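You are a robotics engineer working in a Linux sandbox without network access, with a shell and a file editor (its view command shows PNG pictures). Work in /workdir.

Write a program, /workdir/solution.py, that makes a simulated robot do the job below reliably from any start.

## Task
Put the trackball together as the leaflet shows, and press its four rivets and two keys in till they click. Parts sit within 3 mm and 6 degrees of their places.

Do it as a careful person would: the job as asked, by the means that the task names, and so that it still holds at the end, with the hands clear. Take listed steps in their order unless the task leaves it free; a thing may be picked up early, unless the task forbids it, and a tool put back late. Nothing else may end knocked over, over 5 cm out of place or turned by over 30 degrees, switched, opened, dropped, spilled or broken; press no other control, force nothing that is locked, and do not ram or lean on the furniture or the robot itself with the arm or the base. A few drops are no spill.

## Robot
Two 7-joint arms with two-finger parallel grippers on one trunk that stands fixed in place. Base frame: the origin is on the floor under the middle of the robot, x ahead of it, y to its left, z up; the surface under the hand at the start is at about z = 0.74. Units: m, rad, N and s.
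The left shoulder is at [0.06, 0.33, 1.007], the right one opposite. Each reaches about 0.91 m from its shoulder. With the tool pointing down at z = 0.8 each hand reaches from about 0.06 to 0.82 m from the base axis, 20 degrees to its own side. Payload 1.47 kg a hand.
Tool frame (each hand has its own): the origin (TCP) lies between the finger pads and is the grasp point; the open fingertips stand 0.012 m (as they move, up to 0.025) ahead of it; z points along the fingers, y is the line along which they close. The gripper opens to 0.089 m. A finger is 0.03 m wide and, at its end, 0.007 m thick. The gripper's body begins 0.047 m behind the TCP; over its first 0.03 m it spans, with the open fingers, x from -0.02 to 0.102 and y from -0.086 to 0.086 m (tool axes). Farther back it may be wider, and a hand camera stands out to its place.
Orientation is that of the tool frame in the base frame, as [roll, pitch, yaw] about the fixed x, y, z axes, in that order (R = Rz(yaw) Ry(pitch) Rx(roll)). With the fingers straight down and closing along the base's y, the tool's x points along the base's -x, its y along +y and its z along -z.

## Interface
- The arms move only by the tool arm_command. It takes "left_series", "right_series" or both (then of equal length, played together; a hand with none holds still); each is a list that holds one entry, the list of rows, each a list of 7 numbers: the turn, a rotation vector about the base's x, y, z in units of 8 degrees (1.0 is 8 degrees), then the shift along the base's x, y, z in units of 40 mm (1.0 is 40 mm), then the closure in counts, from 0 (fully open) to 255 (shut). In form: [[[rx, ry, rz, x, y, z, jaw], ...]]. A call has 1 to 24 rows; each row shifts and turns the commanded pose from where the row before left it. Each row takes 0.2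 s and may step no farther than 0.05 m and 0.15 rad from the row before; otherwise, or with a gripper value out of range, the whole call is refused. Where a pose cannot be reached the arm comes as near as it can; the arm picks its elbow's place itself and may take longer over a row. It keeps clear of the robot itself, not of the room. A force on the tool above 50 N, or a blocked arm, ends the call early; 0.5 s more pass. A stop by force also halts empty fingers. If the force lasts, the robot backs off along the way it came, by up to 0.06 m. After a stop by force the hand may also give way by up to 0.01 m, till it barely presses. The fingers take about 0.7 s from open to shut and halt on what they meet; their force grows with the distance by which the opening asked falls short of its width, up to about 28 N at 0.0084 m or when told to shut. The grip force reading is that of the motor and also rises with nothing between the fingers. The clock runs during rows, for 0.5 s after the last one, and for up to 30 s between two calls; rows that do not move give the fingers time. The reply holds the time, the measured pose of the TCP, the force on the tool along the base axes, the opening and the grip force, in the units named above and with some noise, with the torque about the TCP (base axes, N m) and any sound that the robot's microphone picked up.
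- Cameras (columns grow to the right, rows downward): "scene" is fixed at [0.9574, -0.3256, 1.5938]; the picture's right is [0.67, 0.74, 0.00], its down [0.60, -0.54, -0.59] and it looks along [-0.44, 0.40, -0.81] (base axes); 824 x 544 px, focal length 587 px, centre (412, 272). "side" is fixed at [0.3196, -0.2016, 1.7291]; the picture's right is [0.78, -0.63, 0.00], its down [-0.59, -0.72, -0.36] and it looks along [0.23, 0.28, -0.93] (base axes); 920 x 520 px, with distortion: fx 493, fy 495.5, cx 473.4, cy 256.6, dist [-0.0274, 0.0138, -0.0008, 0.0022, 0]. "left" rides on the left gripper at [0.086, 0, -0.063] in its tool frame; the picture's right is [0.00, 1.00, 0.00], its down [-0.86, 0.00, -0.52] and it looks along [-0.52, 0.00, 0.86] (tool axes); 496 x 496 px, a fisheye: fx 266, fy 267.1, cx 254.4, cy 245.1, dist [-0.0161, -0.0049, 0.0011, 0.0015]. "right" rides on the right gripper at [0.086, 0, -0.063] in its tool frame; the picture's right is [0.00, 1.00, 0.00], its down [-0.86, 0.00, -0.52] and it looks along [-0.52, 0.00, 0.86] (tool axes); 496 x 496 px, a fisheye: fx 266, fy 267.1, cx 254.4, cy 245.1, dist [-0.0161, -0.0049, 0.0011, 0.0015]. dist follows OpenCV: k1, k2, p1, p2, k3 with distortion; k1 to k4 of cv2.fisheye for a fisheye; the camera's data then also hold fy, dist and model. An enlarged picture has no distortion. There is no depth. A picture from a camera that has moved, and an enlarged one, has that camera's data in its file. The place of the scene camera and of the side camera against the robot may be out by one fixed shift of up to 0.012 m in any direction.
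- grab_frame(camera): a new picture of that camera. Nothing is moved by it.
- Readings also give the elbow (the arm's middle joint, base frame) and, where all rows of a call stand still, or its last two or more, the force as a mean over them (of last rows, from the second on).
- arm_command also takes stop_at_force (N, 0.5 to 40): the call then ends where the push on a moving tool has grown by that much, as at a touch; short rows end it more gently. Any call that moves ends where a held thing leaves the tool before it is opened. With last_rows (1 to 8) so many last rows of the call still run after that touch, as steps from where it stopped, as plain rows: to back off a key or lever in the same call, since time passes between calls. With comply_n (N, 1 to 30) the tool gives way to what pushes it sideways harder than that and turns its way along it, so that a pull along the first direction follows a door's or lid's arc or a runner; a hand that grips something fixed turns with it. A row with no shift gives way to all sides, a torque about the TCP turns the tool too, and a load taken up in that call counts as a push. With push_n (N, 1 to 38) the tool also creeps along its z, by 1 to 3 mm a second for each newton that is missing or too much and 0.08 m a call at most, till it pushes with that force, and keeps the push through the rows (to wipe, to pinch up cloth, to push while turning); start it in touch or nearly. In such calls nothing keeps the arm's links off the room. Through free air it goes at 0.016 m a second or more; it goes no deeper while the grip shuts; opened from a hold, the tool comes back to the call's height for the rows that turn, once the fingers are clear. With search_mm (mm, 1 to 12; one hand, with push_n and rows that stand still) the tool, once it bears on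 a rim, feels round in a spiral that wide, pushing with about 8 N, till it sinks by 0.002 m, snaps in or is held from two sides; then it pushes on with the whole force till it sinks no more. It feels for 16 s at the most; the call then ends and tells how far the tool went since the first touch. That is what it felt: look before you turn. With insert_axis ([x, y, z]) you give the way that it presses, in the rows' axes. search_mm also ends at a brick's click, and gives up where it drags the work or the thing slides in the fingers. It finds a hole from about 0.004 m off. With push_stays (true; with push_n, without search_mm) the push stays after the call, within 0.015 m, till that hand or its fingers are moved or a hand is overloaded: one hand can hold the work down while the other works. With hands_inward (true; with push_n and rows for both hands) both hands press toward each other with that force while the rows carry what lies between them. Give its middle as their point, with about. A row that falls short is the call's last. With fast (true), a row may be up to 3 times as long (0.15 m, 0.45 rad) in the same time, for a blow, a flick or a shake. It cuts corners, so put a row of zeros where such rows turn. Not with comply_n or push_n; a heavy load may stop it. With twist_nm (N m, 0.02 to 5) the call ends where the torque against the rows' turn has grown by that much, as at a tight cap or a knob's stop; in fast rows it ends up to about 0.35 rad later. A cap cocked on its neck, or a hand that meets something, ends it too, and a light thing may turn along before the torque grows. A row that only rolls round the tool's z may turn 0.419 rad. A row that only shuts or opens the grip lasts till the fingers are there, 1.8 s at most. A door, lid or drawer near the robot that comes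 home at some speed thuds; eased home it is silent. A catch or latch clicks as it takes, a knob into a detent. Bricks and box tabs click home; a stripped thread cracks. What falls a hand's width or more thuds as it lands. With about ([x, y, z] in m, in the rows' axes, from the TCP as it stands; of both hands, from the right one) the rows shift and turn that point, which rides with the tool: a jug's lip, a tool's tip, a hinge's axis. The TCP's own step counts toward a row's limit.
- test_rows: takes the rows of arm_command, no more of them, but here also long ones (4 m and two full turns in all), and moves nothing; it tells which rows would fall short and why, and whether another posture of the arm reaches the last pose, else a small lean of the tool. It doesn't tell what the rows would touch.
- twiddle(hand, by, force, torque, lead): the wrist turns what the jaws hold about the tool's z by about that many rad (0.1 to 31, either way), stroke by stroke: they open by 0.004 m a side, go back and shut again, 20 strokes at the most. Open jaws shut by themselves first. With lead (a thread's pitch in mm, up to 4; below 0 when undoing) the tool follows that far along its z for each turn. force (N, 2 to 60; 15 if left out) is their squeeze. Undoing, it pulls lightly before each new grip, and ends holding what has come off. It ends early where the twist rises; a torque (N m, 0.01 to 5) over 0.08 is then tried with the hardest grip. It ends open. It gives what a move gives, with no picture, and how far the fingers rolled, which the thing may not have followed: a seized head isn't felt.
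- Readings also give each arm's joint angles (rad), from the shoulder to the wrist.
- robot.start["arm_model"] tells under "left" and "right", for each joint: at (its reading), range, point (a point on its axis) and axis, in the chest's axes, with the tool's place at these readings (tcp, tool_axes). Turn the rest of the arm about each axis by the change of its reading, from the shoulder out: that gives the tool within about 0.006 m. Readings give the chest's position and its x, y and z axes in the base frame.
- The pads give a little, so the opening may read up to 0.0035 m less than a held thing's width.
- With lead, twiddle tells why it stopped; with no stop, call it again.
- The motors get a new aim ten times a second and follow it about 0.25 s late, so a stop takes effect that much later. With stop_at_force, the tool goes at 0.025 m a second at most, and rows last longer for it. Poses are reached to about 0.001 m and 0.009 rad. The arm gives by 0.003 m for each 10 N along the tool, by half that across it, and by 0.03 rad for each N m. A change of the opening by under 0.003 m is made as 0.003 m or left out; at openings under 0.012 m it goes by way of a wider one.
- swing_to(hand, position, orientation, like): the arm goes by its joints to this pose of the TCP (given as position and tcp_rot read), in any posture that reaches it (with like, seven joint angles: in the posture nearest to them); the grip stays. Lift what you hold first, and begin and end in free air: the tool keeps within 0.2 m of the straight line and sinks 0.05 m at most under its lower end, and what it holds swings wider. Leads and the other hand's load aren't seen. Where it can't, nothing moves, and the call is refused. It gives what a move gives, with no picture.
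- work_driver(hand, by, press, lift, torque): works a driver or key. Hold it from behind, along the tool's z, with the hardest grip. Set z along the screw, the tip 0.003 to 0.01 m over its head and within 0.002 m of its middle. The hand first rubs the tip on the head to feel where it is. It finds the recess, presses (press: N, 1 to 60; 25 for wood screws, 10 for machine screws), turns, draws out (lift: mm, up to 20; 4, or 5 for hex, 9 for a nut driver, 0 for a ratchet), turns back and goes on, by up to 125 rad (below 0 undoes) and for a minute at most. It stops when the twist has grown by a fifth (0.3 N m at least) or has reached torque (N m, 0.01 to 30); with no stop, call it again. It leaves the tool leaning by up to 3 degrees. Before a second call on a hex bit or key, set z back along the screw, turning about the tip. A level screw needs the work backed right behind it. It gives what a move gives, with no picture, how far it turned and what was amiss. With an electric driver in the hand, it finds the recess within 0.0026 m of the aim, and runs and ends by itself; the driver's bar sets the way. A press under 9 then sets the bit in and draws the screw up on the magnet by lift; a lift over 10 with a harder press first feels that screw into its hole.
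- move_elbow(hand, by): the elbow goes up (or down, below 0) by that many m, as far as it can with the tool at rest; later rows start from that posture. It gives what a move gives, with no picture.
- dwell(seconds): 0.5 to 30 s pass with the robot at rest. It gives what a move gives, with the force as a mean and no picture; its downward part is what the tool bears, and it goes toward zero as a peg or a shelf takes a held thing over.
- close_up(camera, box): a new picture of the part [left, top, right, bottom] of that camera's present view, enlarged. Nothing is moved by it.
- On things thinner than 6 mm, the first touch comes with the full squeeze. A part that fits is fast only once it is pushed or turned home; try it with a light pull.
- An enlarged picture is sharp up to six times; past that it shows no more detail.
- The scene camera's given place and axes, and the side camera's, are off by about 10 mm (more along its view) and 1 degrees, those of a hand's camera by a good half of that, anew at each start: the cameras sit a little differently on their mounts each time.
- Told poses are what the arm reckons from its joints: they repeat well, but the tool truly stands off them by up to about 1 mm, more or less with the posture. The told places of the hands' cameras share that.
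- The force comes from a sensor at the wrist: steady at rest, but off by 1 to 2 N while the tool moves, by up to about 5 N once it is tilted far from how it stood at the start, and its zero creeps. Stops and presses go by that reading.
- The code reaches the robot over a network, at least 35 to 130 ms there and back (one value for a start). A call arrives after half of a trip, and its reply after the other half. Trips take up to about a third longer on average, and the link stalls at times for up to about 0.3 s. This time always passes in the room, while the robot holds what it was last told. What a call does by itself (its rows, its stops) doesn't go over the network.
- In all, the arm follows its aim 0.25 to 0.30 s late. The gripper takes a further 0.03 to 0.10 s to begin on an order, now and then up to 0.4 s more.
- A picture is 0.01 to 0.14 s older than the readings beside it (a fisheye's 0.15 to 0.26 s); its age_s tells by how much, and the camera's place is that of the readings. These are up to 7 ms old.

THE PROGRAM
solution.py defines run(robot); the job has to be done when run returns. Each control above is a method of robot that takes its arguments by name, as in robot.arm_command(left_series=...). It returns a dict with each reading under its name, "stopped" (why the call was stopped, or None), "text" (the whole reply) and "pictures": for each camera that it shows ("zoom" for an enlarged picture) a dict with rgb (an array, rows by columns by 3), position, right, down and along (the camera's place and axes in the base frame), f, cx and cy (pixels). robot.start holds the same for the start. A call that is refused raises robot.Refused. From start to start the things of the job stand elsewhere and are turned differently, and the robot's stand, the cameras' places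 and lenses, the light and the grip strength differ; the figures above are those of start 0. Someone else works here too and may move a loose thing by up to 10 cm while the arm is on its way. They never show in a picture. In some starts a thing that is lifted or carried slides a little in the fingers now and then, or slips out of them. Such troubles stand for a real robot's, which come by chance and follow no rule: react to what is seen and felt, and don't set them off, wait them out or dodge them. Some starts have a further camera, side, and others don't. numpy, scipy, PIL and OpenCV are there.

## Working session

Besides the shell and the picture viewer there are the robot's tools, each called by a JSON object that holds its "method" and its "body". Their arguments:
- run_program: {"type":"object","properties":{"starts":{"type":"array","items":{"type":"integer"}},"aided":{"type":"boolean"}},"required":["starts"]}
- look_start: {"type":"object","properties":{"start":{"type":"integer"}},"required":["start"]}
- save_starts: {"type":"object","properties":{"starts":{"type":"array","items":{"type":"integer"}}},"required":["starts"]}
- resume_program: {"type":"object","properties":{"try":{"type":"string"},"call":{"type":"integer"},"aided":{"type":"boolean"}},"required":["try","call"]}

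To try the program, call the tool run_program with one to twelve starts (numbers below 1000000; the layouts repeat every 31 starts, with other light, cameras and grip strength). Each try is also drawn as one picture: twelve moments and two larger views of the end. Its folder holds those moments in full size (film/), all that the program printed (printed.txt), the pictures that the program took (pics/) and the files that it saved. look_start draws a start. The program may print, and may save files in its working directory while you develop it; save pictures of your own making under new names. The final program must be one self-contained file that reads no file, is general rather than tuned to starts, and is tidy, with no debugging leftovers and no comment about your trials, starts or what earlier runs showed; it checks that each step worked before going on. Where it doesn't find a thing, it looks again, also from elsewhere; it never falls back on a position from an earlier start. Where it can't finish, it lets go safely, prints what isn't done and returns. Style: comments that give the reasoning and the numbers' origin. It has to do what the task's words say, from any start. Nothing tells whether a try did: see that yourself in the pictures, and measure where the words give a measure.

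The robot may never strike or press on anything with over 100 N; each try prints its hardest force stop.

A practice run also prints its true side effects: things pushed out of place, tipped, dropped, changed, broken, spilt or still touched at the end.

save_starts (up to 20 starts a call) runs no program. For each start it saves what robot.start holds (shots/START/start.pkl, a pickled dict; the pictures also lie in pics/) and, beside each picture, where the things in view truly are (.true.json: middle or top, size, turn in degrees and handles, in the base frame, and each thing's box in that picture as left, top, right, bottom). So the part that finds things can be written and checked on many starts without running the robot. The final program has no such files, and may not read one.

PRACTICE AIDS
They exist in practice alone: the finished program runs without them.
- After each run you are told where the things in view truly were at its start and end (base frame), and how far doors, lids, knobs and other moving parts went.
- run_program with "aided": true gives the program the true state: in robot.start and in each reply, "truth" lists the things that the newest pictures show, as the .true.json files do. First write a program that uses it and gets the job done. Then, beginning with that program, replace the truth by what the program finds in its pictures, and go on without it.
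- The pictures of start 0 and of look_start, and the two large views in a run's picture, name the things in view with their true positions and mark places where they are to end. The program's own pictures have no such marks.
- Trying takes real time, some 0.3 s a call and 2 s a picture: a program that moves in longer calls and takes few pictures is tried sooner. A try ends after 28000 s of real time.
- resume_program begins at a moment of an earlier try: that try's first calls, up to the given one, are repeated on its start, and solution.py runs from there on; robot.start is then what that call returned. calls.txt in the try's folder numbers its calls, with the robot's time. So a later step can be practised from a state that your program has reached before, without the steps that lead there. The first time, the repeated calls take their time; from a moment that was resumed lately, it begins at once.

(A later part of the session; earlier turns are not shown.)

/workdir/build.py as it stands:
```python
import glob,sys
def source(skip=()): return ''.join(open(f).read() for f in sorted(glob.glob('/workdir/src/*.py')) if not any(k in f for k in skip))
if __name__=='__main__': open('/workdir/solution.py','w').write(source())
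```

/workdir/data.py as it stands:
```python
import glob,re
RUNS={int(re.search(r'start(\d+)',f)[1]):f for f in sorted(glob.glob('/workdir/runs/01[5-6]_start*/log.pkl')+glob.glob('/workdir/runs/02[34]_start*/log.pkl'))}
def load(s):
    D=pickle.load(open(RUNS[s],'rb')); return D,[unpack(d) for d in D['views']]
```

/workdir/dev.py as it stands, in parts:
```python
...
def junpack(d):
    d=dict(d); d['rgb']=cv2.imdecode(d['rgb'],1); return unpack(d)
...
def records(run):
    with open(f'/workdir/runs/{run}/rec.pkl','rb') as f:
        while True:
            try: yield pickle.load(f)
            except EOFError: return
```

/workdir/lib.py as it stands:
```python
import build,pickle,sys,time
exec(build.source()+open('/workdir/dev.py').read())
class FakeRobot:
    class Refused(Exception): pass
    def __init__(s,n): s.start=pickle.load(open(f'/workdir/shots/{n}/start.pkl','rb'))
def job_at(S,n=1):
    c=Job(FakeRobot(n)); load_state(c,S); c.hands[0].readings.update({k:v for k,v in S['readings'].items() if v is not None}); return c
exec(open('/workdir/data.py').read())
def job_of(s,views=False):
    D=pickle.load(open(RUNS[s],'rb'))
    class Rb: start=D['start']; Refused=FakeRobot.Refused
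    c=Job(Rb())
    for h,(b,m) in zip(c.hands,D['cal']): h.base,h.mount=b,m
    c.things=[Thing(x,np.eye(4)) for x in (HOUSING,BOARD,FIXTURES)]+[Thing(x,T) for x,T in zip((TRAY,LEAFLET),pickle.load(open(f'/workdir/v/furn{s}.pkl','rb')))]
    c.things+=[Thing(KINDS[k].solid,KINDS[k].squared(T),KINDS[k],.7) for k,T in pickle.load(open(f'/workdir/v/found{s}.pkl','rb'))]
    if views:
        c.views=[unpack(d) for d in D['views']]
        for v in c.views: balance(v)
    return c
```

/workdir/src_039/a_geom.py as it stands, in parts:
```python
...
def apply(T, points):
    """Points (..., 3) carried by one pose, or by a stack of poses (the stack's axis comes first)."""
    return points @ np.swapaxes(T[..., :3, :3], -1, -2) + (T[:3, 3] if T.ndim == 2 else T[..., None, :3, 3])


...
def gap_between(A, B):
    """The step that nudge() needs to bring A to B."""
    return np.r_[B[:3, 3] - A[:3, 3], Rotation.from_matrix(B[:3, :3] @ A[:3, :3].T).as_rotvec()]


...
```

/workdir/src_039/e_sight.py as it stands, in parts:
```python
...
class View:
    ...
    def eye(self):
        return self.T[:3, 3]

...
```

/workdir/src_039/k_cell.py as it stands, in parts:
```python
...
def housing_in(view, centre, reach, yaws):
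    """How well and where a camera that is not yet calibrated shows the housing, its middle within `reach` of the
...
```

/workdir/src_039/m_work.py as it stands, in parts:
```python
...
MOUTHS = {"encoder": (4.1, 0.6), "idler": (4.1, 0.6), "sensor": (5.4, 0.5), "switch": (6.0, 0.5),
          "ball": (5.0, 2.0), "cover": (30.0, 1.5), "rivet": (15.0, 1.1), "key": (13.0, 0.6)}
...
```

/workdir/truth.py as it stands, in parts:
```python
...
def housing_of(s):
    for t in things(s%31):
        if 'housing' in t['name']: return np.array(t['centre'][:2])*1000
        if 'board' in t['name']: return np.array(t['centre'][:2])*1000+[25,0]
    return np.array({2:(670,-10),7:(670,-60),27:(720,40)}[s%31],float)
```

```bash
cd /workdir; head -c 7000 runs/040_start143/log.txt; sed -n '/def trace/,$p' dev.py
```

```text
  stock 8 gone [] new bal[-173,92,29]0.83/0 cov[47,-207,17]0.88/0 swi[-170,300,11]0.74/0 swi[-1,192,10]0.71/1 enc[-187,178,6]0.75/8 enc[-105,200,10]0.71/7 sen[-145,8,16]0.77/0 sen[35,306,17]0.75/0 riv[-10,-340,-4]0.83/72 riv[27,-312,7]0.80/90 riv[-126,-190,7]0.80/90 riv[59,-103,7]0.77/90 idl[-1,127,8]0.65/1 key[-127,-143,10]0.67/1 key[-113,-339,0]0.65/1
== 0 encoder 0 t 53 call 73 cpu 53 MB 251
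  took encoder [-186.9, 178.2, 5.9] left 41.1 gap 40.9 lean 8 cost 1.8 match 0.78 of 0.75 off [-1.9, 2.0, -0.1] pic 0 
  held [-0.2, 0.1, -0.1, -0.2, 0.0, -0.2] 0.89 pic 1
  register [-2.6, -0.7, -0.6, 0.2]
  feel False 31 drop 0.0 lean 15 | 0.1,-0.5,4.5 -0.4,0.4,4.8 -1.0,-0.0,4.4~ -0.0,0.1,4.7 .. -0.9,1.2,4.8 1.4,-1.1,4.6~ 0.3,-0.7,4.7 1.0,-0.9,39.2~
  held [-0.0, -0.1, 0.0, -0.1, 0.0, -0.1] 0.89 pic 2
  register [-2.6, -0.6, -0.5, 0.3]
  feel False 31 drop 0.0 lean 15 | 0.4,-0.5,4.5 -0.8,0.7,4.7 0.1,-0.1,4.4~ -1.5,-0.0,4.4 .. -0.7,2.2,4.2 -0.7,2.2,4.2 -0.7,2.3,4.2 -0.4,2.5,37.6~
  held [0.1, 0.1, 0.2, -0.1, 0.0, -0.1] 0.89 pic 3
  register [-3.0, -0.3, -0.7, 0.7]
  feel False 31 drop 0.0 lean 15 | 0.6,-0.8,4.5~ -0.0,0.7,4.6 -0.9,-0.3,4.6~ -0.0,0.8,4.8 .. -2.4,-0.9,4.6~ -0.9,1.1,4.7 -2.2,0.0,4.6 -2.7,0.8,38.0~
Step 1, put in the encoder: the encoder would not go in as it was held.
  laid down [-183.5, 178.1, 6.4] lean 8 
  stock 4 gone ['ball', 'encoder'] new bal[-175,93,28]0.84/0 enc[-106,201,10]0.68/7 enc[-188,176,6]0.64/8
== 0 encoder 1 t 333 call 221 cpu 69 MB 253
  took encoder [-187.5, 175.6, 5.6] left 41.1 gap 41.3 lean 8 cost 1.8 match 0.76 of 0.64 off [0.6, -0.3, 0.0] pic 4 
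  held [0.0, -0.8, 0.2, -0.0, 0.0, -0.1] 0.88 pic 5
  register [-1.2, 1.0, 0.1, 0.4]
  feel False 31 drop 0.0 lean 15 | -0.1,0.5,2.9~ 1.1,-0.5,2.7 0.3,-0.0,3.0~ -0.9,-0.5,3.4 .. 0.4,1.2,3.0~ -0.2,0.2,3.2 1.3,-1.6,3.0 1.5,-1.4,37.8~
  held [0.0, -0.2, 0.2, -0.2, -0.0, -0.4] 0.88 pic 6
  register [-0.7, 1.1, 0.1, 0.4]
  feel False 31 drop 0.0 lean 15 | -0.1,0.7,2.8~ 0.0,-0.7,2.9~ 0.9,0.3,2.9 -0.5,-0.6,2.9~ .. 0.4,-1.0,2.7~ -0.8,-0.0,2.7 1.9,0.3,2.8~ 1.9,-0.2,35.3~
  held [-0.1, 0.0, -0.1, -0.2, 0.0, -0.3] 0.88 pic 7
  register [-0.8, 0.9, -0.0, 0.4]
  feel False 31 drop 0.0 lean 15 | -0.2,-0.3,3.0~ 0.5,0.4,3.0 1.6,0.7,2.9~ 0.2,-1.8,2.7 .. 1.4,-1.1,2.7~ 0.2,0.3,3.3 -2.3,-0.7,4.2 -2.2,-0.9,37.8~
Step 1, put in the encoder: the encoder would not go in as it was held.
    [349] 4.0 FORCE tip [-187.4, 166.0, 5.5] gap 40.9
  laid down [-184.1, 175.6, 6.1] lean 8 
  stock 4 gone [] new enc[-187,176,6]0.62/8
== 0 encoder 2 t 592 call 364 cpu 82 MB 287
  took encoder [-106.3, 200.5, 10.4] left 41.1 gap 40.9 lean 7 cost 2.2 match 0.82 of 0.68 off [0.0, 1.0, -0.0] pic 8 
  held [0.5, -0.8, 0.4, -0.1, -0.0, 0.3] 0.91 pic 9
  register [-2.3, 0.2, -0.4, 0.2]
  feel False 31 drop 0.0 lean 0 | 0.3,-0.2,2.8~ 0.1,0.6,3.0 1.3,0.4,3.5 -0.1,-0.9,2.9~ .. -2.3,-0.3,2.9 1.6,0.3,4.1 2.5,-0.6,4.7 2.9,-0.4,37.9~
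  held [0.0, 0.1, 0.1, -0.1, -0.0, -0.1] 0.91 pic 10
  register [-0.7, -0.4, -0.2, 1.1]
  feel False 35 drop 0.0 lean 0 | 0.4,-0.1,4.1 -1.1,-0.1,2.7~ -1.4,0.2,2.5 !-1.3,-0.0,2.4~ .. -2.4,0.2,2.8~ 1.3,0.1,4.6 1.8,-1.2,5.1 2.6,-0.7,38.1~
  held [0.0, 0.0, 0.1, -0.0, -0.0, 0.0] 0.91 pic 11
  register [-2.2, 0.1, -0.3, -0.0]
  feel False 33 drop 0.0 lean 0 | 0.6,0.2,2.7 0.5,0.3,2.6 !0.7,0.1,2.6~ -0.8,0.6,2.9 .. 0.8,1.0,3.0 2.8,-0.7,4.5 0.6,-0.9,3.0~ 0.5,-0.3,35.5~
Step 1, put in the encoder: the encoder would not go in as it was held.
  laid down [-106.3, 197.1, 9.9] lean 7 
  stock 4 gone ['switch'] new swi[-2,192,11]0.72/1 enc[-107,200,10]0.67/7
== 0 encoder 3 t 850 call 513 cpu 96 MB 307
  took encoder [-107.1, 199.8, 10.5] left 41.1 gap 41.3 lean 7 cost 2.2 match 0.8 of 0.67 off [-1.8, 0.3, -0.1] pic 12 
  held [-0.4, -0.6, -0.1, 0.3, -0.0, 0.1] 0.86 pic 13
  register [-1.6, 0.9, -0.1, 0.6]
  feel False 31 drop 0.0 lean 0 | 0.2,0.2,2.9~ 0.5,0.1,3.0 1.6,-0.9,3.0 -0.9,0.7,3.1 .. 0.5,0.7,3.0~ -1.4,-0.3,3.0 2.0,0.5,2.8~ 3.1,0.1,35.1~
  held [-0.2, -0.4, -0.0, 0.1, 0.0, -0.0] 0.87 pic 14
  register [-1.6, 0.9, -0.2, 0.6]
  feel False 31 drop 0.0 lean 0 | -0.1,-0.2,3.0~ 1.2,0.1,3.4 0.2,0.0,2.9~ -0.7,0.1,3.3 .. -0.5,0.5,3.2 -1.4,0.2,3.0 -0.6,-0.8,3.3 -0.6,-0.9,38.1~
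  held [-0.0, -0.0, 0.0, -0.0, 0.0, -0.1] 0.88 pic 15
  register [-1.4, 1.0, -0.3, 0.6]
  feel False 31 drop 0.0 lean 0 | -0.3,0.3,3.3~ 1.2,-0.3,3.2 0.3,0.1,3.2~ -0.2,-0.4,3.2 .. -1.9,-0.6,4.1 -0.3,1.7,3.7 -1.4,0.3,3.1 -2.0,0.2,38.1~
Step 1, put in the encoder: the encoder would not go in as it was held.
    [641] 4.0 FORCE tip [-98.6, 198.8, 12.8] gap 40.9
  laid down [-107.1, 196.4, 10.0] lean 7 
  stock 4 gone [] new enc[-106,198,10]0.69/7
== 0 encoder 4 t 1106 call 656 cpu 108 MB 307
  took encoder [-187.2, 176.0, 6.0] left 41.1 gap 40.9 lean 31 cost 3.6 match 0.79 of 0.62 off [0.2, -1.9, 0.0] pic 16 
  held [-2.1, -1.1, 0.3, -0.1, -0.0, -0.5] 0.88 pic 17
  register [-1.5, 0.9, -0.3, 0.6]
  feel True 2 drop 0.0 lean 0 | 0.3,-0.3,1.9~ 0.4,-0.1,1.7~
  audit 0:0.82/0.7,0.0,0 base [-2.5, 0.1, 0.5] pic 18
== 1 encoder 0 t 1156 call 689 cpu 114 MB 307
  took encoder [-105.8, 198.3, 10.3] left 41.1 gap 50.0 lean 45 cost 3.8 match 0.3 of 0.69 off [1.1, -1.7, 0.0] pic 19 the encoder is not where it was
Step 2, put in the encoder: the encoder is not where it was.
  stock 4 gone [] new enc[-106,198,10]0.69/7
== 1 encoder 1 t 1184 call 708 cpu 117 MB 307
  took encoder [-105.8, 198.2, 10.3] right 41.1 gap 40.9 lean 31 cost 4.2 match 0.73 of 0.69 off [3.1, -1.2, 0.1] pic 20 
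  held [-0.7, -0.5, -0.5, 0.1, 0.0, -0.1] 0.9 pic 21
  register [3.9, -0.1, 0.2, 0.0]
  feel True 3 drop 0.0 lean 15 | 1.1,-0.4,3.7~ -0.8,0.3,0.3~ -0.7,-0.0,0.2~
  audit 0:0.76/0.7,0.1,0 1:0.79/0.5,0.0,0 base [0.6, 0.2, 0.3] pic 22
== 2 idler 0 t 1238 call 744 cpu 123 MB 330
  took idler [-0.8, 127.1, 7.9] left 34.2 gap 33.9 lean 1 cost 1.9 match 0.68 of 0.65 off [-1.9, -0.4, -0.1] pic 23 
  held [0.2, 0.5, 0.3, 0.2, -0.0, -0.0] 0.85 pic 24
  register [-4.9, -1.7, -0.6, 0.3]
  feel False 31 drop 0.0 lean 15 | 0.1,-0.7,4.6 -0.2,-0.0,4.6 0.8,0.6,4.5~ -1.3,-0.0,4.7 .. -0.3,-0.9,4.6~ 1.4,-1.6,4.3 1.9,1.9,4.7 2.1,1.2,38.4~
  held [0.0, 0.3, 0.0, 0.2, 0.0, -0.0] 0.86 pic 25
  register [-4.7, -1.8, -0.8, 0.1]
  feel False 31 drop 0.0 lean 15 | 1.1,-0.3,4.6 -1.4,0.1,5.0 0.1,0.4,4.8 -0.1,-0.6,4.8 .. 2.1,1.4,4.9 1.7,-0.8,4.6 1.4,1.2,4.7 1.9,1.2,38.4~
  held [-0.1, -0.0, -0.1, 0.0, 0.0, -0.0] 0.87 pic 26
  register [-4.9, -1.7, -0.6, 0.1]
  feel False 31 drop 0.0 lean 15 | 0.0,0.0,4.8 -0.7,-0.2,4.7 0.8,0.1,4.7 -1.7,0.3,4.6 .. -2.9,0.3,5.3 -1.5,-0.5,5.0 -0.2,0.6,4.8 -0.7,1.4,36.9~
Step 3, put in the idler: the idler would not go in as it was held.
  laid down [-0.8, 127.1, 7.9] lean 1 
  stock 4 gone ['switch'] new swi[-2,191,10]0.67/1 idl[2,128,8]0.65/0
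== 2 idler 1 t 1494 call 884 cpu 137 MB 330
  took idler [1.7, 127.7, 8.1] left 34.2 gap 33.9 lean 0 cost 1.9 match 0.71 of 0.65 off [0.1, 1.5, -0.0] pic 27 
  held [-0.4, -1.3, 0.3, 0.1, 0.0, -0.2] 0.8 pic 28
  register [-3.7, 0.9, -0.3, 0.3]
  feel False 31 drodef trace():
    """wraps the sources with prints, pictures and records"""
    import resource,builtins
    LOG=open('log.txt','w')
    def log(*a): builtins.print(*a,file=LOG,flush=True)
    def tee(*a): log(*a); builtins.print(*[str(x)[:110] for x in a])
    globals()['print']=tee
    DAB=[]
    play,look=Hand.play,Hand.look
    def r1(a): return np.round(a,1).tolist()
    def play2(h,rows,**o):
        r=play(h,rows,**o)
        if FEEL: DAB.append((o.get('stop_at_force',0),bool(r['stopped']),h.tool[:3,3]-FEEL[0][:3,3],np.array(rows)[:,3:6].sum(0)*40,r[h.side+'_ft_force']))
        elif r['stopped']:
            st=(r['stopped'] or '').split('): ')[-1]; st='FORCE' if 'changed by as much' in st else st[:70]
            log(f"    [{CALLS[0]}]",'search' if 'search_mm' in o else o.get('stop_at_force',''),st,'tip',r1(apply(h.tool,tip_of(h.gap)*Z)),'gap',round(h.gap,1))
        return r
    Hand.play=play2
    def wrap(name,after,before=None):
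        f=getattr(Job,name)
        def g(c,*a,**k):
            pre=before(c,*a) if before else None
            try: r=f(c,*a,**k)
            except Trouble as e: r=e
            after(c,r,pre,*a)
            if isinstance(r,Trouble): raise r
            return r
        setattr(Job,name,g)
    def shot(v,items):
        im=overlay(v,items,300); im=cv2.copyMakeBorder(im[:300],0,max(300-len(im),0),0,0,0); n=N[0]; N[0]+=1
        cv2.putText(im,str(n),(3,18),0,.6,(0,255,0),2)
        if n%20==0: IMS.clear()
        IMS.append(im); sheet(IMS,f'steps{n//20}.jpg',5); return n
    N=[0]; LAST=[]; FEEL=[]
    def look2(h,*a):
        h.last=look(h,*a); LAST.append(h.last); del LAST[:-4]; return h.last
    Hand.look=look2
    def grip_after(c,r,pre,h,v):
        record('grip',c,view=jpack(v),side=h.side,pre=pre)
        log('  held',r1(gap_between(inv(pre),inv(h.grip))*[1,1,1,57,57,57]),round(match(h.load.solid,h.held,[v],()),2),'pic',shot(v,[(h.load.solid,h.held)]))
    wrap('measure_grip',grip_after,lambda c,h,v:h.grip.copy())
    def took(c,r,pre,part,hold):
        h=hold.hand; T=fit(part.solid,part.T,[h.last],FINE[:5],screens_of(c.others(part)),(part.T,firmness((0.6,0.6,0.12),1.5)))
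        record('take',c,view=jpack(h.last),side=h.side,part=(part.kind.name,part.T),tool=hold.tool)
        log('  took',part.kind.name,r1(part.middle),h.side,round(hold.width,1),'gap',round(h.gap,1),'lean',round(angle(hold.tool[:3,2],-Z)),'cost',round(hold.cost,1),'match',round(match(part.solid,T,[h.last],screens_of(c.others(part))),2),'of',round(part.quality,2),'off',r1(T[:3,3]-part.T[:3,3]),'pic',shot(h.last,[(part.solid,T)]),r or '')
    wrap('take',took)
    def audited(c,r,pre,h):
        record('audit',c,views=[jpack(v) for v in LAST[-3:]],pre=pre[1]); cov=8 in pre[0]
        log('  audit',' '.join(f"{k}:{p.quality:.2f}/{o[0]:.1f},{o[1]:.1f},{o[2]:.0f}" for k,p in pre[0].items() if not(cov and k<8) for o in [off_seat(p,level(pre[2].T if k>8 else c.things[0].T)@STEPS[k][1])]),'base',r1(gap_between(np.eye(4),pre[2].T)[[0,1,5]]*[1,1,57]),'pic',shot(LAST[-2],[(p.solid,p.T) for k,p in pre[0].items() if not(cov and k<8)]))
    reg=Job.register
    def register(c,v,screens=()):
        M=reg(c,v,screens)
        if len(screens): log('  register',r1(gap_between(c.bearer().T,M@c.bearer().T)[[0,1,2,5]]*[1,1,1,57]))
        return M
    Job.register=register
    wrap('audit',audited,lambda c,h:(dict(c.placed),state_of(c),c.bearer()))
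    def announce(c,step,*a):
        log('==',step,STEPS[step][0],*a,'t',round(c.hands[0].readings['time_s']),'call',CALLS[0],'cpu',round(time.process_time()),'MB',resource.getrusage(0).ru_maxrss//1024); record('step',c,step=step)
    wrap('place',lambda *a:0,announce); wrap('press_home',lambda *a:0,announce)
    call0=Hand.call
    def call(h,*a,**k):
        try: r=call0(h,*a,**k)
        except Refusal as e: log('    REFUSED',str(e)[:200]); raise
        finally: CALLS[0]+=1
        for l in (r.get('text') or '').split('\n'):
            if 'leant' in l or 'struck' in l or 'bump' in l: log(f'    [{CALLS[0]}] CONTACT',l)
        if r.get('heard'): log(f'    [{CALLS[0]}] HEARD',r['heard'],'tip',r1(apply(h.tool,tip_of(h.gap)*Z)))
        return r
    Hand.call=call
    def felt(c,r,pre,h,home,drop,sight):
        FEEL.clear(); a=unit(sight*(1,1,0)); M=np.array([a,np.cross(Z,a),Z])
        record('feel',c,side=h.side,kind=pre[0],home=home,drop=drop,sight=sight,dabs=list(DAB),ok=r is True,grip=pre[1])
        show=[f"{'!' if f>10 else ''}{'%.1f,%.1f,%.1f'%tuple(M@p)}{'' if s else '~'}" for f,s,p,_,_ in DAB[1:]]
        log('  feel',r,len(show),'drop',round(drop,1),'lean',round(angle(home[:3,2],-Z)),'|',' '.join(show if len(show)<9 else show[:4]+['..']+show[-4:]))
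    wrap('feel_in',felt,lambda c,h,home,*a:(FEEL.append(home),DAB.clear(),(h.load.kind.name,h.grip.copy()))[2])
    wrap('lay_down',lambda c,r,pre,hold: log('  laid down',r1(hold.pose[:3,3]),'lean',round(angle(hold.tool[:3,2],-Z)),r or ''))
    def stocked(c,r,pre,views,centre,half):
        log('  stock',len(views),'gone',[t.kind.name for t in pre[0] if t not in c.things],'new',' '.join(f"{t.kind.name[:3]}{t.middle.round().astype(int).tolist()}{t.quality:.2f}/{angle(t.T[:3,2],Z):.0f}".replace(' ','') for t in c.things if t not in pre[0]))
        record('stock',c,views=[jpack(v) for v in views],pre=pre[1],centre=centre,half=half)
    wrap('take_stock',stocked,lambda c,*a:(list(c.things),state_of(c)))
CALLS=[0]
SOLIDS=[HOUSING,BOARD,FIXTURES,TRAY,LEAFLET]
def load_state(c,S):
    c.things=[]
    for k,T,q,seat in S['things']:
        t=Thing(KINDS[k].solid,T,KINDS[k],q) if k in KINDS else Thing(SOLIDS[k],T); t.seat=seat; c.things.append(t)
    c.placed={k:c.things[i] for k,i in S['done'].items()}; c.failed={k:[types.SimpleNamespace(grip=g,tool=t) for g,t in (S['failed'].get(k,[]) if isinstance(S['failed'],dict) else [])] for k in KINDS}; c.pressed=S['pressed']; c.heard=S['heard']
    for h,(b,m,g,cl,p),(i,grip,w) in zip(c.hands,S['hands'],S['loads']): h.base,h.mount,h.gain,h.closure,h.load,h.grip,h.width=b,m,g,cl,(None if i is None else c.things[i]),grip,w
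    c.parked=[h for h,x in zip(c.hands,S['hands']) if x[4]]
def records(run):
    with open(f'/workdir/runs/{run}/rec.pkl','rb') as f:
        while True:
            try: yield pickle.load(f)
            except EOFError: return
```

```bash
cd /workdir && grep -n "def jpack" -A14 dev.py; grep -n "def state_of" -A8 dev.py; cat > t71.py <<'EOF'
from lib import *
import glob
for f in sorted(glob.glob('runs/0[34][0459]_start*/rec.pkl')):
    run=f.split('/')[1]
    if len(sys.argv)>1 and not any(a in run for a in sys.argv[1:]): continue
    r=next(records(run)); c=job_at(r['pre']); views=[junpack(v) for v in r['views']]
    print(run,[ (gap_between(np.eye(4),h.mount)*[1,1,1,57,57,57]).round(1).tolist() for h in c.hands])
    for v in views:
        q,T=housing_in(v,18*Z,30,range(-2,3,2)); print('   ',round(q,2),(gap_between(np.eye(4),T)*[1,1,1,57,57,57]).round(2),v.eye.round(),v.rgb.shape)
EOF
python3 t71.py 040_start143 040_start144
```

```text
36:def jpack(v):
37-    d=pack(v); d['rgb']=cv2.imencode('.jpg',v.rgb,[1,97,cv2.IMWRITE_JPEG_SAMPLING_FACTOR,cv2.IMWRITE_JPEG_SAMPLING_FACTOR_444])[1]; return d
38-def junpack(d):
39-    d=dict(d); d['rgb']=cv2.imdecode(d['rgb'],1); return unpack(d)
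40-def state_of(c):
41-    return dict(things=[(t.kind.name if t.kind else SOLIDS.index(t.solid),t.T,t.quality,t.seat) for t in c.things],done={k:c.things.index(t) for k,t in c.placed.items()},
42-        hands=[(h.base,h.mount,h.gain,h.closure,h in c.parked) for h in c.hands],failed={k:[(h.grip,h.tool) for h in v] for k,v in c.failed.items()},pressed=set(c.pressed),heard=dict(c.heard),
43-        loads=[(c.things.index(h.load) if h.load in c.things else None,h.grip,h.width) for h in c.hands],readings=dict(c.hands[0].readings,arm_model=None,pictures=None,text=None))
44-def record(tag,c,**d):
45-    with open('rec.pkl','ab') as f: pickle.dump(dict(tag=tag,call=CALLS[0],state=state_of(c),**d),f)
46-def trace():
47-    """wraps the sources with prints, pictures and records"""
48-    import resource,builtins
49-    LOG=open('log.txt','w')
50-    def log(*a): builtins.print(*a,file=LOG,flush=True)
40:def state_of(c):
41-    return dict(things=[(t.kind.name if t.kind else SOLIDS.index(t.solid),t.T,t.quality,t.seat) for t in c.things],done={k:c.things.index(t) for k,t in c.placed.items()},
42-        hands=[(h.base,h.mount,h.gain,h.closure,h in c.parked) for h in c.hands],failed={k:[(h.grip,h.tool) for h in v] for k,v in c.failed.items()},pressed=set(c.pressed),heard=dict(c.heard),
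43-        loads=[(c.things.index(h.load) if h.load in c.things else None,h.grip,h.width) for h in c.hands],readings=dict(c.hands[0].readings,arm_model=None,pictures=None,text=None))
44-def record(tag,c,**d):
45-    with open('rec.pkl','ab') as f: pickle.dump(dict(tag=tag,call=CALLS[0],state=state_of(c),**d),f)
46-def trace():
47-    """wraps the sources with prints, pictures and records"""
48-    import resource,builtins
040_start143 [[-2.2, -5.5, 7.2, -0.3, 0.2, -0.4], [3.7, -2.7, 6.8, 0.3, 0.6, -0.5]]
    0.84 [-0.09 -0.27  0.36 -0.03 -0.21 -0.02] [-244.  168.  362.] (992, 1488, 3)
    0.81 [ 0.51  0.28 -0.18  0.04 -0.06  0.13] [-76. 379. 352.] (992, 1488, 3)
    0.83 [-0.4  -0.05 -0.44 -0.05 -0.    0.  ] [ 57. 192. 392.] (992, 1488, 3)
    0.78 [-0.02  0.05  0.26 -0.11  0.09 -0.11] [-59. -27. 353.] (992, 1488, 3)
    0.82 [ 0.21 -0.12 -0.4   0.06 -0.02  0.01] [-239. -167.  357.] (992, 1488, 3)
    0.76 [-0.18 -0.06  0.17  0.02  0.02  0.03] [ -72. -377.  347.] (992, 1488, 3)
    0.83 [-0.02  0.02 -0.07 -0.09  0.    0.  ] [  59. -193.  387.] (992, 1488, 3)
    0.79 [-0.02  0.16  0.3  -0.04  0.03 -0.05] [-57.  26. 350.] (992, 1488, 3)
040_start144 [[0.9, -3.1, -14.8, 0.1, -0.2, -0.3], [0.3, -1.6, 6.0, -0.3, -0.2, 0.1]]
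    0.84 [ 0.18  0.33  0.04  0.03 -0.05 -0.01] [-242.  176.  358.] (992, 1488, 3)
    0.81 [-0.12 -0.16 -0.65 -0.04  0.02 -0.02] [-57. 398. 348.] (992, 1488, 3)
    0.83 [-0.18  0.11  0.29  0.    0.08 -0.01] [ 80. 195. 392.] (992, 1488, 3)
    0.79 [ 0.13 -0.29  0.32  0.1   0.01  0.04] [-46. -35. 351.] (992, 1488, 3)
    0.75 [ 0.02  0.02 -0.25  0.09  0.09  0.01] [-229. -165.  344.] (992, 1488, 3)
    0.7 [-0.05 -0.07  0.21 -0.01 -0.01 -0.  ] [ -61. -372.  335.] (992, 1488, 3)
    0.78 [0.02 0.09 0.1  0.03 0.03 0.  ] [  68. -185.  375.] (992, 1488, 3)
    0.73 [ 0.02 -0.04 -0.05 -0.01 -0.04 -0.01] [-49.  33. 334.] (992, 1488, 3)
```

```bash
cd /workdir && cat truth.py | head -30; cat > t72.py <<'EOF'
from lib import *
import glob,truth
E=[]
for f in sorted(glob.glob('runs/0[234][0459]_start*/rec.pkl')):
    run=f.split('/')[1]; s=int(run.split('start')[1])
    try: r=next(records(run))
    except StopIteration: continue
    if r['tag']!='stock': continue
    H=np.r_[truth.housing_of(s%31),750]; S=r['state']
    e=[apply(b,H) for b,m,*_ in S['hands']]; E.append(e)
    print(run,*[f"{x.round(1)} tilt {(gap_between(np.eye(4),b)[3:]*57).round(2)} mz {m[2,3]:.1f}" for x,(b,m,*_) in zip(e,S['hands'])]) if np.abs(e).max()>1.6 else 0
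E=np.array(E); print(len(E),E.mean(0).round(2),E.std(0).round(2))
EOF
python3 t72.py
```

```text
import json,glob,pickle,numpy as np
def things(s):
    th={}
    for f in glob.glob(f'/workdir/shots/{s}/pics/*.true.json'):
        for t in json.load(open(f))['things']: th[(t['name'],tuple(t['centre']))]=t
    return list(th.values())
def housing_of(s):
    for t in things(s%31):
        if 'housing' in t['name']: return np.array(t['centre'][:2])*1000
        if 'board' in t['name']: return np.array(t['centre'][:2])*1000+[25,0]
    return np.array({2:(670,-10),7:(670,-60),27:(720,40)}[s%31],float)
029_start45 [ 0.3 -0.2 -1.2] tilt [ 0.06 -0.03  0.07] mz -6.0 [-0.1  0.6  2. ] tilt [ 0.09 -0.05 -0.2 ] mz -11.6
029_start53 [-0.6 -0.6  2. ] tilt [-0.01 -0.01 -0.04] mz -4.3 [ 0.8 -0.5  1.8] tilt [ 0.02 -0.02 -0.16] mz -6.8
034_start56 [-1.1 -0.6  1.3] tilt [-0.09  0.06  0.08] mz 2.1 [ 1.6 -1.7 -1.2] tilt [-0.05  0.   -0.11] mz 3.2
034_start57 [ 0.8  1.1 -0.6] tilt [ 0.04 -0.    0.14] mz 0.3 [ 1.7 -1.1  0.4] tilt [-0.02 -0.03 -0.13] mz -0.6
034_start58 [-1.3 -0.4  2. ] tilt [0.   0.13 0.27] mz -15.9 [0.8 0.1 1.4] tilt [ 0.09 -0.09 -0.17] mz -2.3
034_start62 [ 1.6 -0.5 -2. ] tilt [-0.   -0.03  0.23] mz -0.3 [-0.5  0.   0.6] tilt [-0.   -0.03  0.04] mz 3.8
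034_start65 [ 0.9  0.6 -0.3] tilt [-0.02 -0.    0.24] mz 2.2 [-0.1 -0.3  1.8] tilt [-0.01  0.05  0.  ] mz -10.8
035_start70 [0.2 0.3 0.4] tilt [ 0.03 -0.09  0.03] mz -13.4 [-0.   0.1  2.3] tilt [-0.03 -0.01  0.01] mz -7.7
035_start72 [ 1.1 -1.  -0.6] tilt [-0.11 -0.01  0.12] mz 1.3 [-0.3 -2.3  0.9] tilt [-0.1   0.01 -0.03] mz 2.5
035_start89 [ 0.9 -1.2 -1.8] tilt [-0.   -0.04  0.11] mz -1.0 [-0.8 -0.1  1.4] tilt [-0.    0.01 -0.17] mz 4.7
035_start93 [-1.4 -0.2  0.4] tilt [ 0.12 -0.01 -0.16] mz -0.3 [-0.9  0.4  1.8] tilt [-0.04  0.01  0.03] mz 3.2
039_start108 [-0.6 -0.6 -0.8] tilt [-0.02 -0.01 -0.05] mz 1.6 [ 0.1 -0.4  1.7] tilt [-0.04  0.07 -0.24] mz 1.5
039_start95 [ 1.7 -0.8 -2. ] tilt [-0.05 -0.02  0.19] mz 1.5 [-0.7 -0.7  0.1] tilt [ 0.03  0.07 -0.26] mz -16.0
039_start97 [ 0.7 -0.3 -0. ] tilt [-0.01  0.    0.16] mz 4.3 [-0.2 -1.9  1.2] tilt [-0.    0.   -0.29] mz -1.3
039_start98 [ 1.4  0.5 -1.8] tilt [ 0.08 -0.09  0.02] mz -2.2 [ 0.2 -0.7  0.6] tilt [ 0.05  0.02 -0.24] mz -9.0
040_start132 [ 0.2  0.4 -1.9] tilt [ 0.12 -0.08 -0.07] mz -4.5 [-2.6  0.4  3.2] tilt [-0.08  0.06  0.04] mz 3.3
040_start136 [ 1.  -0.6 -3.3] tilt [ 0.12 -0.06 -0.27] mz 2.0 [ 0.3 -0.8  0.5] tilt [-0.03  0.05 -0.06] mz -7.6
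040_start137 [1.4 0.3 0.8] tilt [ 0.03 -0.13  0.25] mz 15.9 [ 1.2 -1.8  0.8] tilt [-0.01 -0.01 -0.31] mz 6.1
040_start143 [-3.7  0.3  5.1] tilt [ 0.14  0.19 -0.25] mz 7.2 [ 0.6 -1.2  1.5] tilt [ 0.04 -0.03 -0.29] mz 6.8
59 [[ 0.15 -0.12 -0.33]
 [ 0.13 -0.45  0.87]] [[0.94 0.6  1.2 ]
 [0.81 0.66 0.71]]
```

View /workdir/runs/040_start143/steps0.jpg

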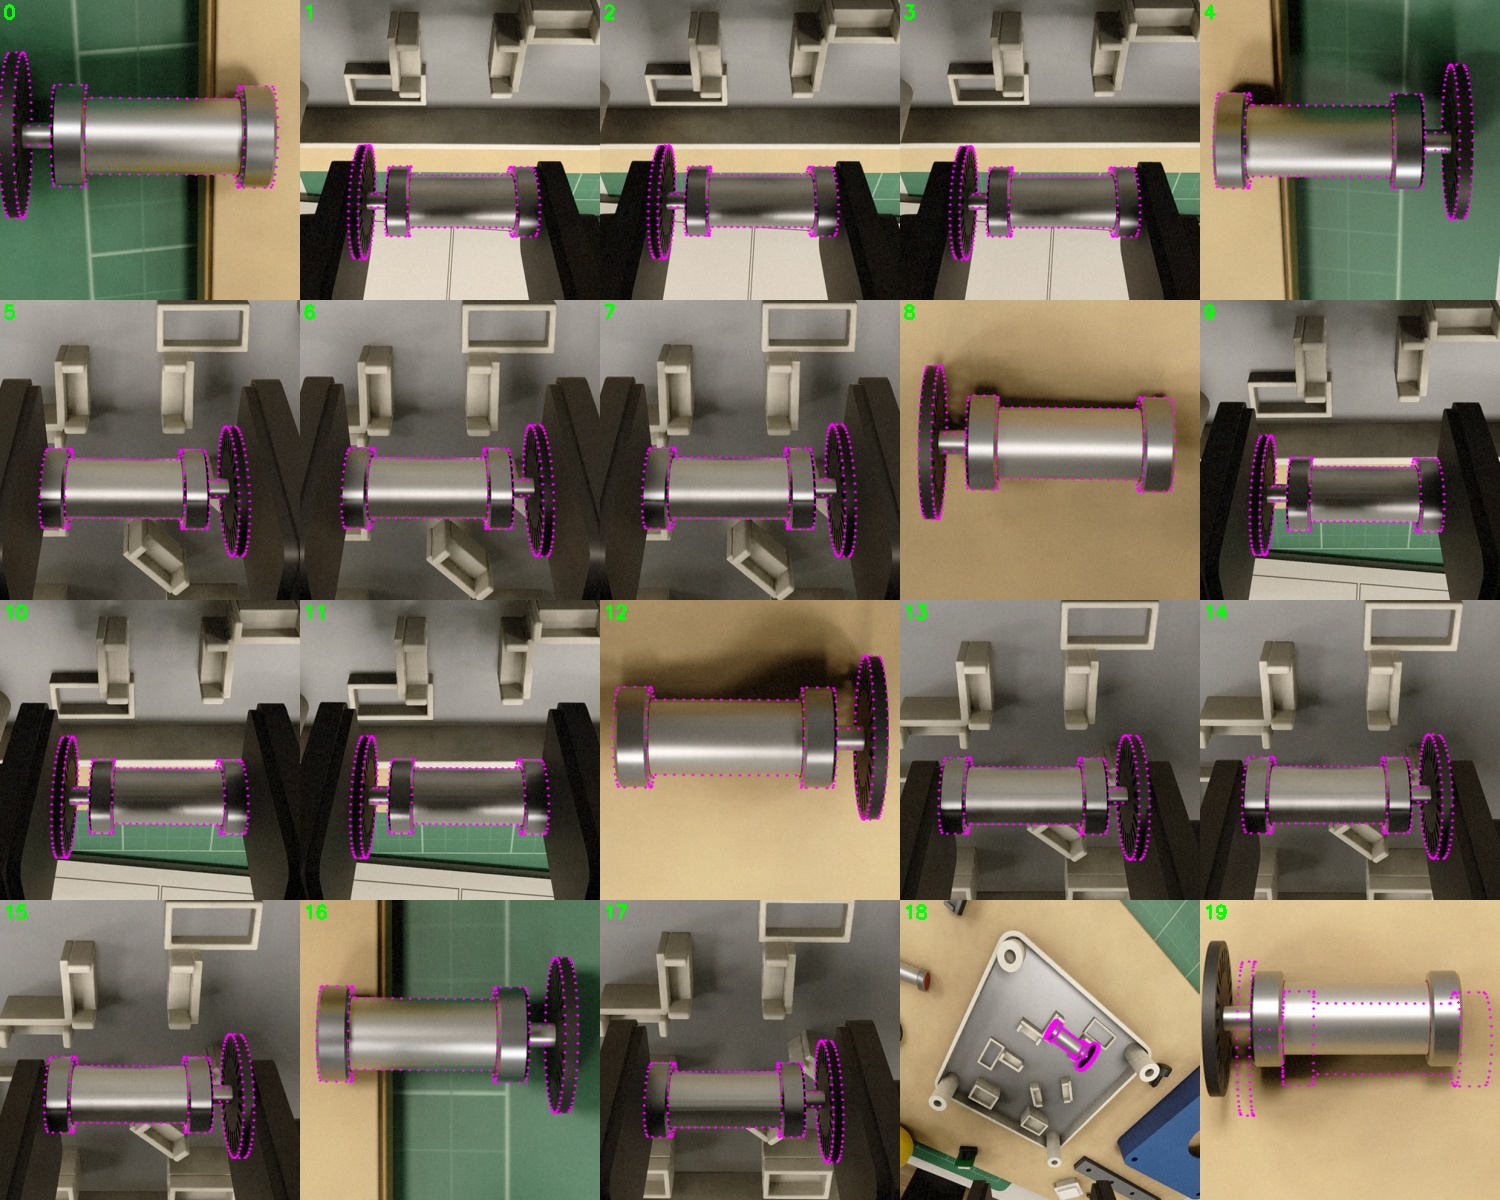

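```bash
cd /workdir && cat > t73.py <<'EOF'
from lib import *
import glob,truth
rows=[]
for f in sorted(glob.glob('runs/0[34][0459]_start*/rec.pkl')):
    run=f.split('/')[1]; s=int(run.split('start')[1]); H=np.r_[truth.housing_of(s%31),750]; e=None
    for r in records(run):
        if e is None: e={sd:apply(b,H) for sd,(b,m,*_) in zip(('left','right'),r['state']['hands'])}
        if r['tag']=='feel':
            z=[p[2] for f,st,p,_,_ in r['dabs'][1:-1] if st and p[2]>MOUTHS[r['kind']][0]-3 and f<10]
            if z: rows.append((r['kind'],r['side'],e[r['side']][2],np.median(z)-MOUTHS[r['kind']][0],len(z),run))
for kind in MOUTHS:
  for side in('left','right'):
    a=np.array([r[2:4] for r in rows if r[0]==kind and r[1]==side and r[4]>=2])
    if len(a)>4: p=np.polyfit(*a.T,1); print(kind,side,len(a),'slope,offset',p.round(2),'sd raw',a[:,1].std().round(2),'sd resid',(a[:,1]-np.polyval(p,a[:,0])).std().round(2),'sd cal',a[:,0].std().round(2))
EOF
python3 t73.py; grep -h "FORCE" runs/040_start1{24,29,31,32,36}/log.txt | grep " 22 " | head -40
```

```text
encoder left 12 slope,offset [-0.05 -0.25] sd raw 0.68 sd resid 0.68 sd cal 0.0
idler left 10 slope,offset [-0.07 -0.35] sd raw 0.95 sd resid 0.95 sd cal 0.0
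sensor left 19 slope,offset [0.01 0.59] sd raw 0.58 sd resid 0.58 sd cal 1.48
switch left 36 slope,offset [-0.06 -0.11] sd raw 1.22 sd resid 1.21 sd cal 2.84
rivet right 19 slope,offset [ 0.78 -1.65] sd raw 1.16 sd resid 1.08 sd cal 0.54
key right 23 slope,offset [-0.23  0.22] sd raw 0.74 sd resid 0.71 sd cal 0.8
    [560] 22 FORCE tip [-59.9, -63.0, 66.2] gap 0.0
    [568] 22 FORCE tip [-60.5, 62.7, 64.9] gap 0.0
    [576] 22 FORCE tip [62.7, -63.1, 66.0] gap 0.0
    [584] 22 FORCE tip [61.4, 63.0, 64.8] gap 0.0
    [826] 22 FORCE tip [-49.3, -29.7, 66.0] gap 0.0
    [834] 22 FORCE tip [-50.1, 30.3, 64.6] gap 0.0
    [552] 22 FORCE tip [-60.3, -62.1, 66.0] gap 0.0
    [560] 22 FORCE tip [-60.2, 62.4, 65.0] gap 0.0
    [758] 22 FORCE tip [-50.1, -30.6, 64.7] gap 0.0
    [765] 22 FORCE tip [-50.4, 28.6, 64.8] gap 0.0
    [540] 22 FORCE tip [-60.9, -62.9, 66.0] gap 0.0
    [548] 22 FORCE tip [-61.1, 62.8, 64.6] gap 0.0
    [556] 22 FORCE tip [61.0, -63.0, 65.7] gap 0.0
    [661] 22 FORCE tip [-48.7, -28.3, 65.9] gap 0.0
    [668] 22 FORCE tip [-50.8, 30.7, 66.1] gap 0.0
    [789] 22 FORCE tip [-60.2, -61.9, 69.1] gap 0.0
    [797] 22 FORCE tip [-59.8, 63.8, 63.4] gap 0.0
    [805] 22 FORCE tip [62.8, -62.3, 68.8] gap 0.0
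    [813] 22 FORCE tip [61.9, 63.8, 64.0] gap 0.0
    [893] 22 FORCE tip [-50.6, -30.3, 69.1] gap 0.0
    [901] 22 FORCE tip [-49.6, 29.0, 63.6] gap 0.0
    [755] 22 FORCE tip [-60.5, -62.8, 66.0] gap 0.0
    [763] 22 FORCE tip [-60.5, 62.4, 62.1] gap 0.0
    [771] 22 FORCE tip [61.5, -62.9, 65.8] gap 0.0
    [858] 22 FORCE tip [-50.4, -29.6, 65.7] gap 0.0
    [866] 22 FORCE tip [-50.5, 29.9, 61.7] gap 0.0/workdir/t73.py:14: RankWarning: Polyfit may be poorly conditioned
  if len(a)>4: p=np.polyfit(*a.T,1); print(kind,side,len(a),'slope,offset',p.round(2),'sd raw',a[:,1].std().round(2),'sd resid',(a[:,1]-np.polyval(p,a[:,0])).std().round(2),'sd cal',a[:,0].std().round(2))
/workdir/t73.py:14: RankWarning: Polyfit may be poorly conditioned
  if len(a)>4: p=np.polyfit(*a.T,1); print(kind,side,len(a),'slope,offset',p.round(2),'sd raw',a[:,1].std().round(2),'sd resid',(a[:,1]-np.polyval(p,a[:,0])).std().round(2),'sd cal',a[:,0].std().round(2))
```

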